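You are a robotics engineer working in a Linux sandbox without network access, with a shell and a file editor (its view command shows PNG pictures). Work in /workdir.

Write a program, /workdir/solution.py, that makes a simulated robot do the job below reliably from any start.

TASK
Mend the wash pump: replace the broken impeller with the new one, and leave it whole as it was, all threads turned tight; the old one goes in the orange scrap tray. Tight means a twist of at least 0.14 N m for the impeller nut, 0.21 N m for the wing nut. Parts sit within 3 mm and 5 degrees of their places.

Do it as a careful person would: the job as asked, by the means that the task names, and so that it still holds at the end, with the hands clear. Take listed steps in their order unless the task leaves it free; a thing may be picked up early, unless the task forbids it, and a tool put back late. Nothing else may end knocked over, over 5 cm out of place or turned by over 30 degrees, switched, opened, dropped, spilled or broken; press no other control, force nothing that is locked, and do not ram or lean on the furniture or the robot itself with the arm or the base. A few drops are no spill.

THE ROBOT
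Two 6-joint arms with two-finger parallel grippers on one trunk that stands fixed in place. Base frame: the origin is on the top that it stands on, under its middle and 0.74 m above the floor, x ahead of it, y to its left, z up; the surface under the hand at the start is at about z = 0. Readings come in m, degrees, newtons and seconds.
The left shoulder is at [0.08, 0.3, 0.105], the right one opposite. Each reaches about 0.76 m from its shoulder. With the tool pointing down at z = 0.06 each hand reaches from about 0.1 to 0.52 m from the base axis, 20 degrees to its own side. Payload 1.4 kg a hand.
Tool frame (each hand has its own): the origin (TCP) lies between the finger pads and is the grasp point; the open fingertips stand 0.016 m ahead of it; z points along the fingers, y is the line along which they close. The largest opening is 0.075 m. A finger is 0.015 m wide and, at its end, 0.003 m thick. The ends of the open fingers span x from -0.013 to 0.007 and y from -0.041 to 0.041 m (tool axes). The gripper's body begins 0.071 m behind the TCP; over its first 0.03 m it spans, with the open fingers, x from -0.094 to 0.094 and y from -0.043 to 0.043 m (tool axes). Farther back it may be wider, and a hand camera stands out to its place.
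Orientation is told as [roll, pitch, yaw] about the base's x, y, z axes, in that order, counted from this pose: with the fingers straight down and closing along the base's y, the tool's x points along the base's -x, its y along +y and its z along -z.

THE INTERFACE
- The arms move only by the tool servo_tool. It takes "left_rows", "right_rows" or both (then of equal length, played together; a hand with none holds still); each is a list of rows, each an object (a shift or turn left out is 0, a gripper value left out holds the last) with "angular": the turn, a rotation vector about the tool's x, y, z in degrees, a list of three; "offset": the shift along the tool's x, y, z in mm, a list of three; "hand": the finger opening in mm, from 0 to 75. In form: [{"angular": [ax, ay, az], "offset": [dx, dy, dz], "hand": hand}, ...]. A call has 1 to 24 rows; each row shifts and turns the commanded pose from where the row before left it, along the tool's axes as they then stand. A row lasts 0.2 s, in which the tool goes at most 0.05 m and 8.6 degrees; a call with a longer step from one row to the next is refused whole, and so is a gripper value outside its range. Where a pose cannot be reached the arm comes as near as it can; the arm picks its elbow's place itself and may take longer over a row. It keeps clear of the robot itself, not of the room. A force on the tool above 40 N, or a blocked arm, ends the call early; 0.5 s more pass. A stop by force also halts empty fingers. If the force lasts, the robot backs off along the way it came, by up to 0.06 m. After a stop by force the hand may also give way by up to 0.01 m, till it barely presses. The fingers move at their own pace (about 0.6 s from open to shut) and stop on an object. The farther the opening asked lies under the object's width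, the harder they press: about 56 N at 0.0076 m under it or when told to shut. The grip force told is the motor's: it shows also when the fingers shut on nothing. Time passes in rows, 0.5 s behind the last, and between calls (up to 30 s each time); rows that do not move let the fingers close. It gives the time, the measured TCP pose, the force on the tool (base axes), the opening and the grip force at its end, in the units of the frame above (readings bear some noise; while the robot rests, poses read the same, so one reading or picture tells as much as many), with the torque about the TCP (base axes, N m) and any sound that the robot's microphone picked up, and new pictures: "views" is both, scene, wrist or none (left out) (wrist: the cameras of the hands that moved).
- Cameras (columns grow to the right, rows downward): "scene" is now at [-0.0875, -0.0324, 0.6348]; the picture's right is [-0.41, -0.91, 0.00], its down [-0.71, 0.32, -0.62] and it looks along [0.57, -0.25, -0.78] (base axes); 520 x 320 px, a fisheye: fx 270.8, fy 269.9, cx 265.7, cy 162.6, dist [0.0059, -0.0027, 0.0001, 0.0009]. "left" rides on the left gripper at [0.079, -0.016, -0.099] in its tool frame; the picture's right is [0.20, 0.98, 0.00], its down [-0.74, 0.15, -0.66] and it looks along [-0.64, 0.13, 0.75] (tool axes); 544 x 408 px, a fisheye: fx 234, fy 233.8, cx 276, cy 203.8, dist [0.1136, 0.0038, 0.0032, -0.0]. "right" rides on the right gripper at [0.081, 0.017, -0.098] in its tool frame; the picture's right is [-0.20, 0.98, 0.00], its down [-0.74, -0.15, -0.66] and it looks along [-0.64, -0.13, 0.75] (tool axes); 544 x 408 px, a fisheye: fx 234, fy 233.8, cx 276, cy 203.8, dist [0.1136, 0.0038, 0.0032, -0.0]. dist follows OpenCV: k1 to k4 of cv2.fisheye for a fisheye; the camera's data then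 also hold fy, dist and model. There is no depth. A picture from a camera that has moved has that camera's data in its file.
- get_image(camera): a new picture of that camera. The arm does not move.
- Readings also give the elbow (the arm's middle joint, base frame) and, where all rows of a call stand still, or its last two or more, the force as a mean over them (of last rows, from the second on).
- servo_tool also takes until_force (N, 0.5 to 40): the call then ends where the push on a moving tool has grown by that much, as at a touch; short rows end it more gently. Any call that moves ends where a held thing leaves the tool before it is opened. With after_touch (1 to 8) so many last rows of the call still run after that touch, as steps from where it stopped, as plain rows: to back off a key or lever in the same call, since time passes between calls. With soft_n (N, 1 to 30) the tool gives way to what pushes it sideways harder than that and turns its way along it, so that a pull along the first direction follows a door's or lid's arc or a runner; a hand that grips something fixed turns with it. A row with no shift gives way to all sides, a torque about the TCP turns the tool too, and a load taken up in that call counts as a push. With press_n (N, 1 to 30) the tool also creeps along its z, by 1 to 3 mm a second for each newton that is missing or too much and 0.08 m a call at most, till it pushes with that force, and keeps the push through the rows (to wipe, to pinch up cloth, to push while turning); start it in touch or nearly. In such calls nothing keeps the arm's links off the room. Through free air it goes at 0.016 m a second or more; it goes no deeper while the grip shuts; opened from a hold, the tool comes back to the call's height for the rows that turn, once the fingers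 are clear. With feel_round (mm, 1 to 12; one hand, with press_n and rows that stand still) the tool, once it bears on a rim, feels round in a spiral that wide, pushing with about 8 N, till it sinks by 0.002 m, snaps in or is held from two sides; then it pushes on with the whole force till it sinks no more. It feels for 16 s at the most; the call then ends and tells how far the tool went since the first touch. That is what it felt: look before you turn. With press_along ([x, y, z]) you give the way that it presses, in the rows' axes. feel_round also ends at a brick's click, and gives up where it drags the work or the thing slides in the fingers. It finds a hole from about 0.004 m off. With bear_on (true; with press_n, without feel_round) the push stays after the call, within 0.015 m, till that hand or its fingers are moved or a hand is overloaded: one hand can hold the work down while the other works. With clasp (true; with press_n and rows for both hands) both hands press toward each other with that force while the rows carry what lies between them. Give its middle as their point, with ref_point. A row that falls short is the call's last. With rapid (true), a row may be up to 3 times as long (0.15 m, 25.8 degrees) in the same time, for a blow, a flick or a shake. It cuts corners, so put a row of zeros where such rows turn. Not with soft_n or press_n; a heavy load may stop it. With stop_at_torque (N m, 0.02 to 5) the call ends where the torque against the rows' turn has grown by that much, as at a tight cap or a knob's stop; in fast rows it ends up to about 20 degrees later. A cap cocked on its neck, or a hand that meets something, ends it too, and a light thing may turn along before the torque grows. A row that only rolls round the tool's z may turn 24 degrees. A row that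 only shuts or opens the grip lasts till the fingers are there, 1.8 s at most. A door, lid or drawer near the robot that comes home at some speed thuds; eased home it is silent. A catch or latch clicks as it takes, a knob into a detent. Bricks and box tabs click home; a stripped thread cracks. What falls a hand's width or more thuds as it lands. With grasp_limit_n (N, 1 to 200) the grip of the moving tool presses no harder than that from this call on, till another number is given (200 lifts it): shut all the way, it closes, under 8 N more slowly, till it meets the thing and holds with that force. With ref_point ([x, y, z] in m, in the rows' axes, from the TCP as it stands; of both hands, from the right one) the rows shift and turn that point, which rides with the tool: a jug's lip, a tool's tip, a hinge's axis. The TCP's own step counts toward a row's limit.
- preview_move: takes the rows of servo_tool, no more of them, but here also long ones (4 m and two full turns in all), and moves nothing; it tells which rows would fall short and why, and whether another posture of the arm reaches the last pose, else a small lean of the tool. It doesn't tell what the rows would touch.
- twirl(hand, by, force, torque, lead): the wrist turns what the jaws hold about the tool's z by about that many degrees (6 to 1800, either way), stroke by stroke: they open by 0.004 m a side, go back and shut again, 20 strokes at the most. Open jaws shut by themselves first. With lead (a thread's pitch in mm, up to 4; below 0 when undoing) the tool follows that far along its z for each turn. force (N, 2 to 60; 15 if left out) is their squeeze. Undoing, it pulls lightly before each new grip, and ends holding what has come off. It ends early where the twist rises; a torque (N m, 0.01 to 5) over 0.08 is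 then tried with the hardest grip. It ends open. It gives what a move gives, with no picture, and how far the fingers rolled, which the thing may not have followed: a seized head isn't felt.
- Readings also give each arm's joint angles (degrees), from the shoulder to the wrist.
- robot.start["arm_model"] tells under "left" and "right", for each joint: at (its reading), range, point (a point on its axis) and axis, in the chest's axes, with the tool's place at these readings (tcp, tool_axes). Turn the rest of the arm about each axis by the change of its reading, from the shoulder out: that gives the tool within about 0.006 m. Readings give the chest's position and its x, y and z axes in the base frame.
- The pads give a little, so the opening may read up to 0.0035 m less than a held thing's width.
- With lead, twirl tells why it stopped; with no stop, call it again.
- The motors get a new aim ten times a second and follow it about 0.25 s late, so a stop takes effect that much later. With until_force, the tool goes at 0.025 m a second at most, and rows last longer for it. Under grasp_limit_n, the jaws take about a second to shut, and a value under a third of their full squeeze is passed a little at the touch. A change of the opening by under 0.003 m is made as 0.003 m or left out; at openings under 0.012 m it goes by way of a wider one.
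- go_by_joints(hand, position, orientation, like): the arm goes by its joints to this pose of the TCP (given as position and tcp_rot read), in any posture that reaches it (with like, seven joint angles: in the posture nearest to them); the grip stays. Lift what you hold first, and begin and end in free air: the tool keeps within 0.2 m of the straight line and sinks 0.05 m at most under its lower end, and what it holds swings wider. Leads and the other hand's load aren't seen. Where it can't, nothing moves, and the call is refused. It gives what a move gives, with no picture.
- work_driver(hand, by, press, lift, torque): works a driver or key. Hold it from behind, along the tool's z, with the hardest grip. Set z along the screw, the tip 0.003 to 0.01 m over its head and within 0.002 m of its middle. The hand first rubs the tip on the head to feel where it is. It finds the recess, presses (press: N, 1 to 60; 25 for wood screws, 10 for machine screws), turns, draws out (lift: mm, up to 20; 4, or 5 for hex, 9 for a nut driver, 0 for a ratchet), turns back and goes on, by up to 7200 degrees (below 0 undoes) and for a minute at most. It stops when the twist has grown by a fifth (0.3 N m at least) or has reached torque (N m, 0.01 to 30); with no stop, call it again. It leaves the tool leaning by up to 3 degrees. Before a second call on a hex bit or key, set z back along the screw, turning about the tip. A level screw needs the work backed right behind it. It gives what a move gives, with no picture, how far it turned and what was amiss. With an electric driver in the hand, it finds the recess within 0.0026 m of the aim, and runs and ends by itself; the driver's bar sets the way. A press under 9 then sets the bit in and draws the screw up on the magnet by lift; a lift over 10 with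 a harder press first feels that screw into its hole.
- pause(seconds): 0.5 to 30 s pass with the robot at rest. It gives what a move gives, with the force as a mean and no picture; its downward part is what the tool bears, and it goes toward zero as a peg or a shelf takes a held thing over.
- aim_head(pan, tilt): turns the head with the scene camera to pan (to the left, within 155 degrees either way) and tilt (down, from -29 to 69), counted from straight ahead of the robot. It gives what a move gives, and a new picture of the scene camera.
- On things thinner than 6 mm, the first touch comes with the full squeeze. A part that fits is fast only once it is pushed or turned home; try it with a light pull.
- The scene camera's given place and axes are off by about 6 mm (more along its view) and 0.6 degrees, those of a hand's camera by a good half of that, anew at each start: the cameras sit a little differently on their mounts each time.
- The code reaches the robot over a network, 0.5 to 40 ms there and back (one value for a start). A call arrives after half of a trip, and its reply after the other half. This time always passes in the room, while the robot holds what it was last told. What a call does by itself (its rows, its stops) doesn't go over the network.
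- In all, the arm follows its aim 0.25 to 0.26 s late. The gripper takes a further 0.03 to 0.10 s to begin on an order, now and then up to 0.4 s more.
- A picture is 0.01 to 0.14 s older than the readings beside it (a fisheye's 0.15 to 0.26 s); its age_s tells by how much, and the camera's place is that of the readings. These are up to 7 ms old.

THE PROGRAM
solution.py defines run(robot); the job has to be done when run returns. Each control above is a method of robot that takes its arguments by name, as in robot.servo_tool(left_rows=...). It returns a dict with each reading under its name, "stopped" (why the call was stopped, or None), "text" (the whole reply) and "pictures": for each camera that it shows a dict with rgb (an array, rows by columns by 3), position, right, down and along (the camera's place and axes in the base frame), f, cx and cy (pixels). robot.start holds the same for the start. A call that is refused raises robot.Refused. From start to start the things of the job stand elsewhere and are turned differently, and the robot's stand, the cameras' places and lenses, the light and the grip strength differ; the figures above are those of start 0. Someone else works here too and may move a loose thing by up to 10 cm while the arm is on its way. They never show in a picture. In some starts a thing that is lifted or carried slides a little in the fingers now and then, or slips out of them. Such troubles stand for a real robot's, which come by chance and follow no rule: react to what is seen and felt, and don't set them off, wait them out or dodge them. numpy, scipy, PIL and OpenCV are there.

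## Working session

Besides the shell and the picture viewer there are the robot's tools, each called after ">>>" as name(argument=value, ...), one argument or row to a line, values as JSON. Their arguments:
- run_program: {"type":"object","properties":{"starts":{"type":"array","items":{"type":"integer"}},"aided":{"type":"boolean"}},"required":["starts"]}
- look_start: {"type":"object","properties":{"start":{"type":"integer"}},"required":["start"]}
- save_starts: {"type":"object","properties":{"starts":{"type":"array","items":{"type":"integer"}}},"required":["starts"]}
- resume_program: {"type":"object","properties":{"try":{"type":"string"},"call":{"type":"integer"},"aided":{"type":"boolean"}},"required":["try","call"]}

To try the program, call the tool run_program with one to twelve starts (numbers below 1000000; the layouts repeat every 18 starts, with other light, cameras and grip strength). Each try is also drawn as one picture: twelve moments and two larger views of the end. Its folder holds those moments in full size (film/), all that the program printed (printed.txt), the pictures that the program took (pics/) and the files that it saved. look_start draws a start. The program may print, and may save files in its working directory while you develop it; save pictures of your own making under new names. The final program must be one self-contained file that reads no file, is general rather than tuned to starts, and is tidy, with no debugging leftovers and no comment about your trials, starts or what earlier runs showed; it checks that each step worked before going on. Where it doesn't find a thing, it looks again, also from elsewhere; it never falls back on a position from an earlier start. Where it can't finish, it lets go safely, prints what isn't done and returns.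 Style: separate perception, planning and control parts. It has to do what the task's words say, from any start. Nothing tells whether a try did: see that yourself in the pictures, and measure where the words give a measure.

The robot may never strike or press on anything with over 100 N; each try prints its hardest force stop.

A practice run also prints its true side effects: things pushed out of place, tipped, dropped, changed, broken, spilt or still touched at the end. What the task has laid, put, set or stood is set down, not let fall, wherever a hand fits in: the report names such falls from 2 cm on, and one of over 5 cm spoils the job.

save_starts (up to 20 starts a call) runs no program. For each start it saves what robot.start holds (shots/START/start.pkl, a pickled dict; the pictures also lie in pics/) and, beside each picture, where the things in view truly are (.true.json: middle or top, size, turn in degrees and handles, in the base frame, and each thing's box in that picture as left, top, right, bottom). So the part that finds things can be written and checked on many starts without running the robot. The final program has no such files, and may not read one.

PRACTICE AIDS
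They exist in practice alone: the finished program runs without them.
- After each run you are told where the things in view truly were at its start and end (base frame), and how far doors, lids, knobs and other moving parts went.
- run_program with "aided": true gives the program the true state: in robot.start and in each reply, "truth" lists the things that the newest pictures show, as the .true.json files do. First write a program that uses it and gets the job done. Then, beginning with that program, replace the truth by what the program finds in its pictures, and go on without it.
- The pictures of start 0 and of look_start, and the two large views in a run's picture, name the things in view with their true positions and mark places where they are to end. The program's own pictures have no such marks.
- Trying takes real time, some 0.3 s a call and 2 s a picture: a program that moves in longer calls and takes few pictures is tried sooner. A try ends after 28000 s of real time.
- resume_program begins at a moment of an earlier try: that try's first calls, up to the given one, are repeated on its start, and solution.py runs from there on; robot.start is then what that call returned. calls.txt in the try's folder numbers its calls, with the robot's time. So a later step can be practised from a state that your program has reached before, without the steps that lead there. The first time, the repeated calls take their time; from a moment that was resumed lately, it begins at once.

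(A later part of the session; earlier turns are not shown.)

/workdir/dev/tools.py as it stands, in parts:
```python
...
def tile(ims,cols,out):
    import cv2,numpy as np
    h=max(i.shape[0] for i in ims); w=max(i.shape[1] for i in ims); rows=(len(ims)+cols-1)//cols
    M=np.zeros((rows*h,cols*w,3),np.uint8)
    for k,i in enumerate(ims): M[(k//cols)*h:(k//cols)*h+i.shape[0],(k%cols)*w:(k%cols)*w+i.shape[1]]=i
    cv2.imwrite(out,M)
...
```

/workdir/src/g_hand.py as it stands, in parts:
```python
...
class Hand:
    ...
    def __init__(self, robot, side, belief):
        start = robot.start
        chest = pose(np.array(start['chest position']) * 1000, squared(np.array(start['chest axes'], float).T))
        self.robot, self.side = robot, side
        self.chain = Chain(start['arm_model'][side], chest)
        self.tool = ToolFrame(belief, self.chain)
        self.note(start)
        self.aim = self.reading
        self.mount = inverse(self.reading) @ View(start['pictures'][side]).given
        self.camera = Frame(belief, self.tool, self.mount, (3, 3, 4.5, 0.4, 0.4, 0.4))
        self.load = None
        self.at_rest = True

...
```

```bash
cd /workdir; ls runs; sed -n '/live from/,$p' runs/006*/printed.txt | cut -c1-220
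```

```text
002_start0
003_start0
003_start1
003_start5
004_start1
005_start1
006_start1
=========== live from here
#75 [119.2 w11] stroke r p[228.34 -48.99 132.62] yaw -34.0 lag[ 1.   -0.02  0.5 ][ 0.27  0.   -0.05] F[-0.5 -0.8 -1.1] T[-0.02  0.02  0.05] open 42.3 gf 0.1 q[47.  8. 94. 80. 91. 80.]
wing nut c[226. -49. 122.] yaw -55.0 tilt 0 z[112. 132.]
#76 [122.0 w20] turned r p[229.58 -50.47 133.41] yaw 145.2 lag[ 0.35  0.95 -0.28][0.33 0.35 0.76] F[0.9 1.2 3. ] T[ 0.04  0.   -0.03] open 13.4 gf 16.6 q[ 64.   8.  94.  80.  91. -82.]
wing nut c[226. -49. 123.] yaw 124.0 tilt 0 z[113. 133.]
#77 [123.1 w23] pull r p[229.59 -50.47 134.29] yaw 145.3 lag[-0.26  1.44  3.28][0.9  0.36 0.68] F[ 0.77 -4.   -8.15] T[ 0.   -0.06  0.  ] open 13.4 gf 16.2 q[ 64.   9.  93.  81.  91. -82.]
wing nut c[226. -49. 123.] yaw 124.0 tilt 0 z[113. 133.] wash pump motor c[260.   0.  65.] yaw -90.0 tilt 0 z[  8. 121.]
#78 [126.2 w27] stroke r p[228.08 -48.85 132.72] yaw -34.2 lag[ 1.26 -0.17  0.89][0.43 0.01 0.16] F[1.5 2.3 0.3] T[-0.01  0.02  0.02] open 42.3 gf 0.0 q[47.  8. 94. 80. 91. 81.]
wing nut c[226. -49. 123.] yaw 124.0 tilt 0 z[113. 133.]
#79 [131.1 w35] stroke r p[229.71 -49.33 133.62] yaw -34.1 lag[-0.35  0.34  0.5 ][ 0.38 -0.07  0.06] F[1.8 2.5 0.3] T[-0.03 -0.01 -0.03] open 41.5 gf 0.1 q[47.  9. 93. 80. 91. 80.]
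wing nut c[226. -49. 123.] yaw -56.0 tilt 0 z[113. 133.]
#80 [133.9 w40] turned r p[229.8  -50.26 135.4 ] yaw 145.0 lag[-0.46  1.26 -0.81][0.54 0.36 0.98] F[-0.2  0.9  5.3] T[ 0.05 -0.03 -0.03] open 13.4 gf 16.5 q[ 64.   9.  93.  81.  91. -82.]
wing nut c[226. -49. 124.] yaw 124.0 tilt 0 z[114. 134.]
#81 [135.0 w43] pull r p[229.71 -50.56 136.59] yaw 145.1 lag[-0.37  1.54  1.99][0.71 0.25 0.88] F[ 1.25  0.09 -5.95] T[-0.07 -0.05 -0.05] open 13.4 gf 16.0 q[ 64.   9.  93.  81.  91. -82.]
wing nut c[226. -49. 124.] yaw 124.0 tilt 0 z[114. 134.] wash pump motor c[260.   0.  65.] yaw -90.0 tilt 0 z[  8. 121.]
#82 [138.1 w46] stroke r p[228.89 -49.14 133.72] yaw -33.9 lag[0.45 0.14 0.9 ][ 0.44  0.02 -0.14] F[0.9 0.7 1.5] T[-0.04  0.04  0.01] open 42.3 gf 0.0 q[47.  9. 93. 80. 91. 80.]
wing nut c[226. -49. 124.] yaw 124.0 tilt 0 z[114. 134.]
#83 [143.1 w52] stroke r p[228.61 -50.04 134.8 ] yaw -33.8 lag[0.75 1.04 0.3 ][ 0.38 -0.07 -0.24] F[1.4 2.  1. ] T[-0.02 -0.01  0.06] open 42.3 gf 0.0 q[47.  8. 93. 81. 91. 80.]
wing nut c[226. -49. 124.] yaw -57.0 tilt 0 z[114. 134.]
#84 [145.8 w57] turned r p[230.21 -50.86 136.2 ] yaw 145.1 lag[-0.86  1.86 -0.61][0.57 0.58 0.87] F[2.1 2.2 4. ] T[-0.03  0.08 -0.05] open 13.4 gf 16.2 q[ 64.   8.  93.  81.  91. -82.]
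wing nut c[226. -49. 125.] yaw 124.0 tilt 0 z[115. 135.]
#85 [146.9 w59] pull r p[229.91 -50.76 136.69] yaw 145.1 lag[-0.57  1.74  2.89][0.65 0.53 0.88] F[  0.85  -3.65 -10.02] T[-0.09 -0.04 -0.01] open 13.4 gf 16.0 q[ 64.   8.  93.  81.  91. -82.]
wing nut c[226. -49. 125.] yaw 124.0 tilt 0 z[115. 135.] wash pump motor c[260.   0.  65.] yaw -90.0 tilt 0 z[  8. 121.]
#86 [150.0 w62] stroke r p[229.22 -50.14 134.9 ] yaw -33.9 lag[0.15 1.13 0.7 ][ 0.38 -0.07 -0.14] F[1.8 1.4 0.9] T[0.   0.04 0.03] open 42.3 gf 0.0 q[47.  8. 93. 81. 91. 80.]
wing nut c[226. -49. 125.] yaw 124.0 tilt 0 z[115. 135.]
#87 [155.0 w67] stroke r p[228.7  -49.63 135.42] yaw -33.8 lag[0.65 0.63 0.7 ][ 0.35  0.07 -0.24] F[-0.3  0.6 -1. ] T[0.01 0.01 0.04] open 42.3 gf 0.0 q[47.  8. 93. 81. 91. 80.]
wing nut c[226. -49. 125.] yaw -57.0 tilt 0 z[115. 135.]
#88 [157.7 w73] turned r p[230.12 -50.65 137.31] yaw 145.1 lag[-0.76  1.65 -0.71][0.4  0.33 0.87] F[1.8 2.1 3.6] T[ 0.    0.02 -0.06] open 13.4 gf 16.0 q[ 64.   8.  93.  81.  91. -82.]
wing nut c[226. -49. 126.] yaw 124.0 tilt 0 z[116. 136.]
#89 [158.8 w75] pull r p[229.92 -50.65 137.7 ] yaw 145.1 lag[-0.57  1.63  2.89][0.57 0.22 0.88] F[  0.32  -3.67 -10.83] T[-0.04 -0.07 -0.05] open 13.4 gf 15.6 q[ 64.   9.  92.  81.  91. -82.]
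wing nut c[226. -49. 126.] yaw 124.0 tilt 0 z[116. 136.] wash pump motor c[260.   0.  65.] yaw -90.0 tilt 0 z[  8. 121.]
#90 [161.9 w79] stroke r p[228.2  -49.74 135.71] yaw -34.0 lag[1.14 0.73 0.9 ][ 0.35  0.07 -0.04] F[1.3 1.7 0.3] T[-0.04  0.03  0.04] open 42.3 gf 0.1 q[47.  8. 93. 81. 91. 80.]
wing nut c[226. -49. 126.] yaw 124.0 tilt 0 z[116. 136.]
#91 [166.9 w85] stroke r p[228.71 -50.03 136.21] yaw -33.8 lag[0.64 1.03 0.9 ][ 0.35  0.07 -0.24] F[-0.2 -0.3  0. ] T[-0.01 -0.02  0.01] open 42.3 gf 0.1 q[47.  8. 93. 81. 91. 80.]
wing nut c[226. -49. 126.] yaw -56.0 tilt 0 z[116. 136.]
#92 [169.6 w92] turned r p[230.41 -50.05 137.52] yaw 145.4 lag[-1.07  1.05  0.09][0.54 0.36 0.58] F[-0.5 -1.7  1.1] T[ 0.03 -0.01 -0.04] open 13.4 gf 16.2 q[ 64.   9.  92.  81.  91. -83.]
wing nut c[226. -49. 126.] yaw 126.0 tilt 1 z[116. 136.]
#93 [170.7 w95] pull r p[230.03 -50.54 140.81] yaw 145.4 lag[-0.68  1.53  0.79][0.54 0.36 0.58] F[-0.1  -1.42 -1.86] T[ 0.01 -0.06 -0.01] open 13.4 gf 16.7 q[ 64.   9.  92.  82.  91. -83.]
wing nut c[225. -49. 129.] yaw 126.0 tilt 1 z[119. 139.] wash pump motor c[260.   0.  65.] yaw -90.0 tilt 0 z[  8. 121.]
   ! 94 taken
```

```bash
cd /workdir; python3 - <<'EOF'
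import pickle,cv2,numpy as np,sys
sys.path.insert(0,'dev')
from tools import *
L=pickle.load(open('runs/006_start1/log.pkl','rb'))
ims=[]
for e in L:
    p=e['r'].get('pictures',{}).get('right')
    if p is not None and e['n']>17:
        im=p['rgb'][110:260,200:360,::-1]; im=cv2.resize((255*(im/255)**.7).astype(np.uint8),None,fx=3,fy=3,interpolation=cv2.INTER_CUBIC)
        cv2.putText(im,str(e['n']),(5,20),0,.7,(0,255,255),2); ims.append(im)
print(len(ims)); tile(ims[:11]+ims[-1:],4,'v/a.png')
EOF
```

```text
19
```

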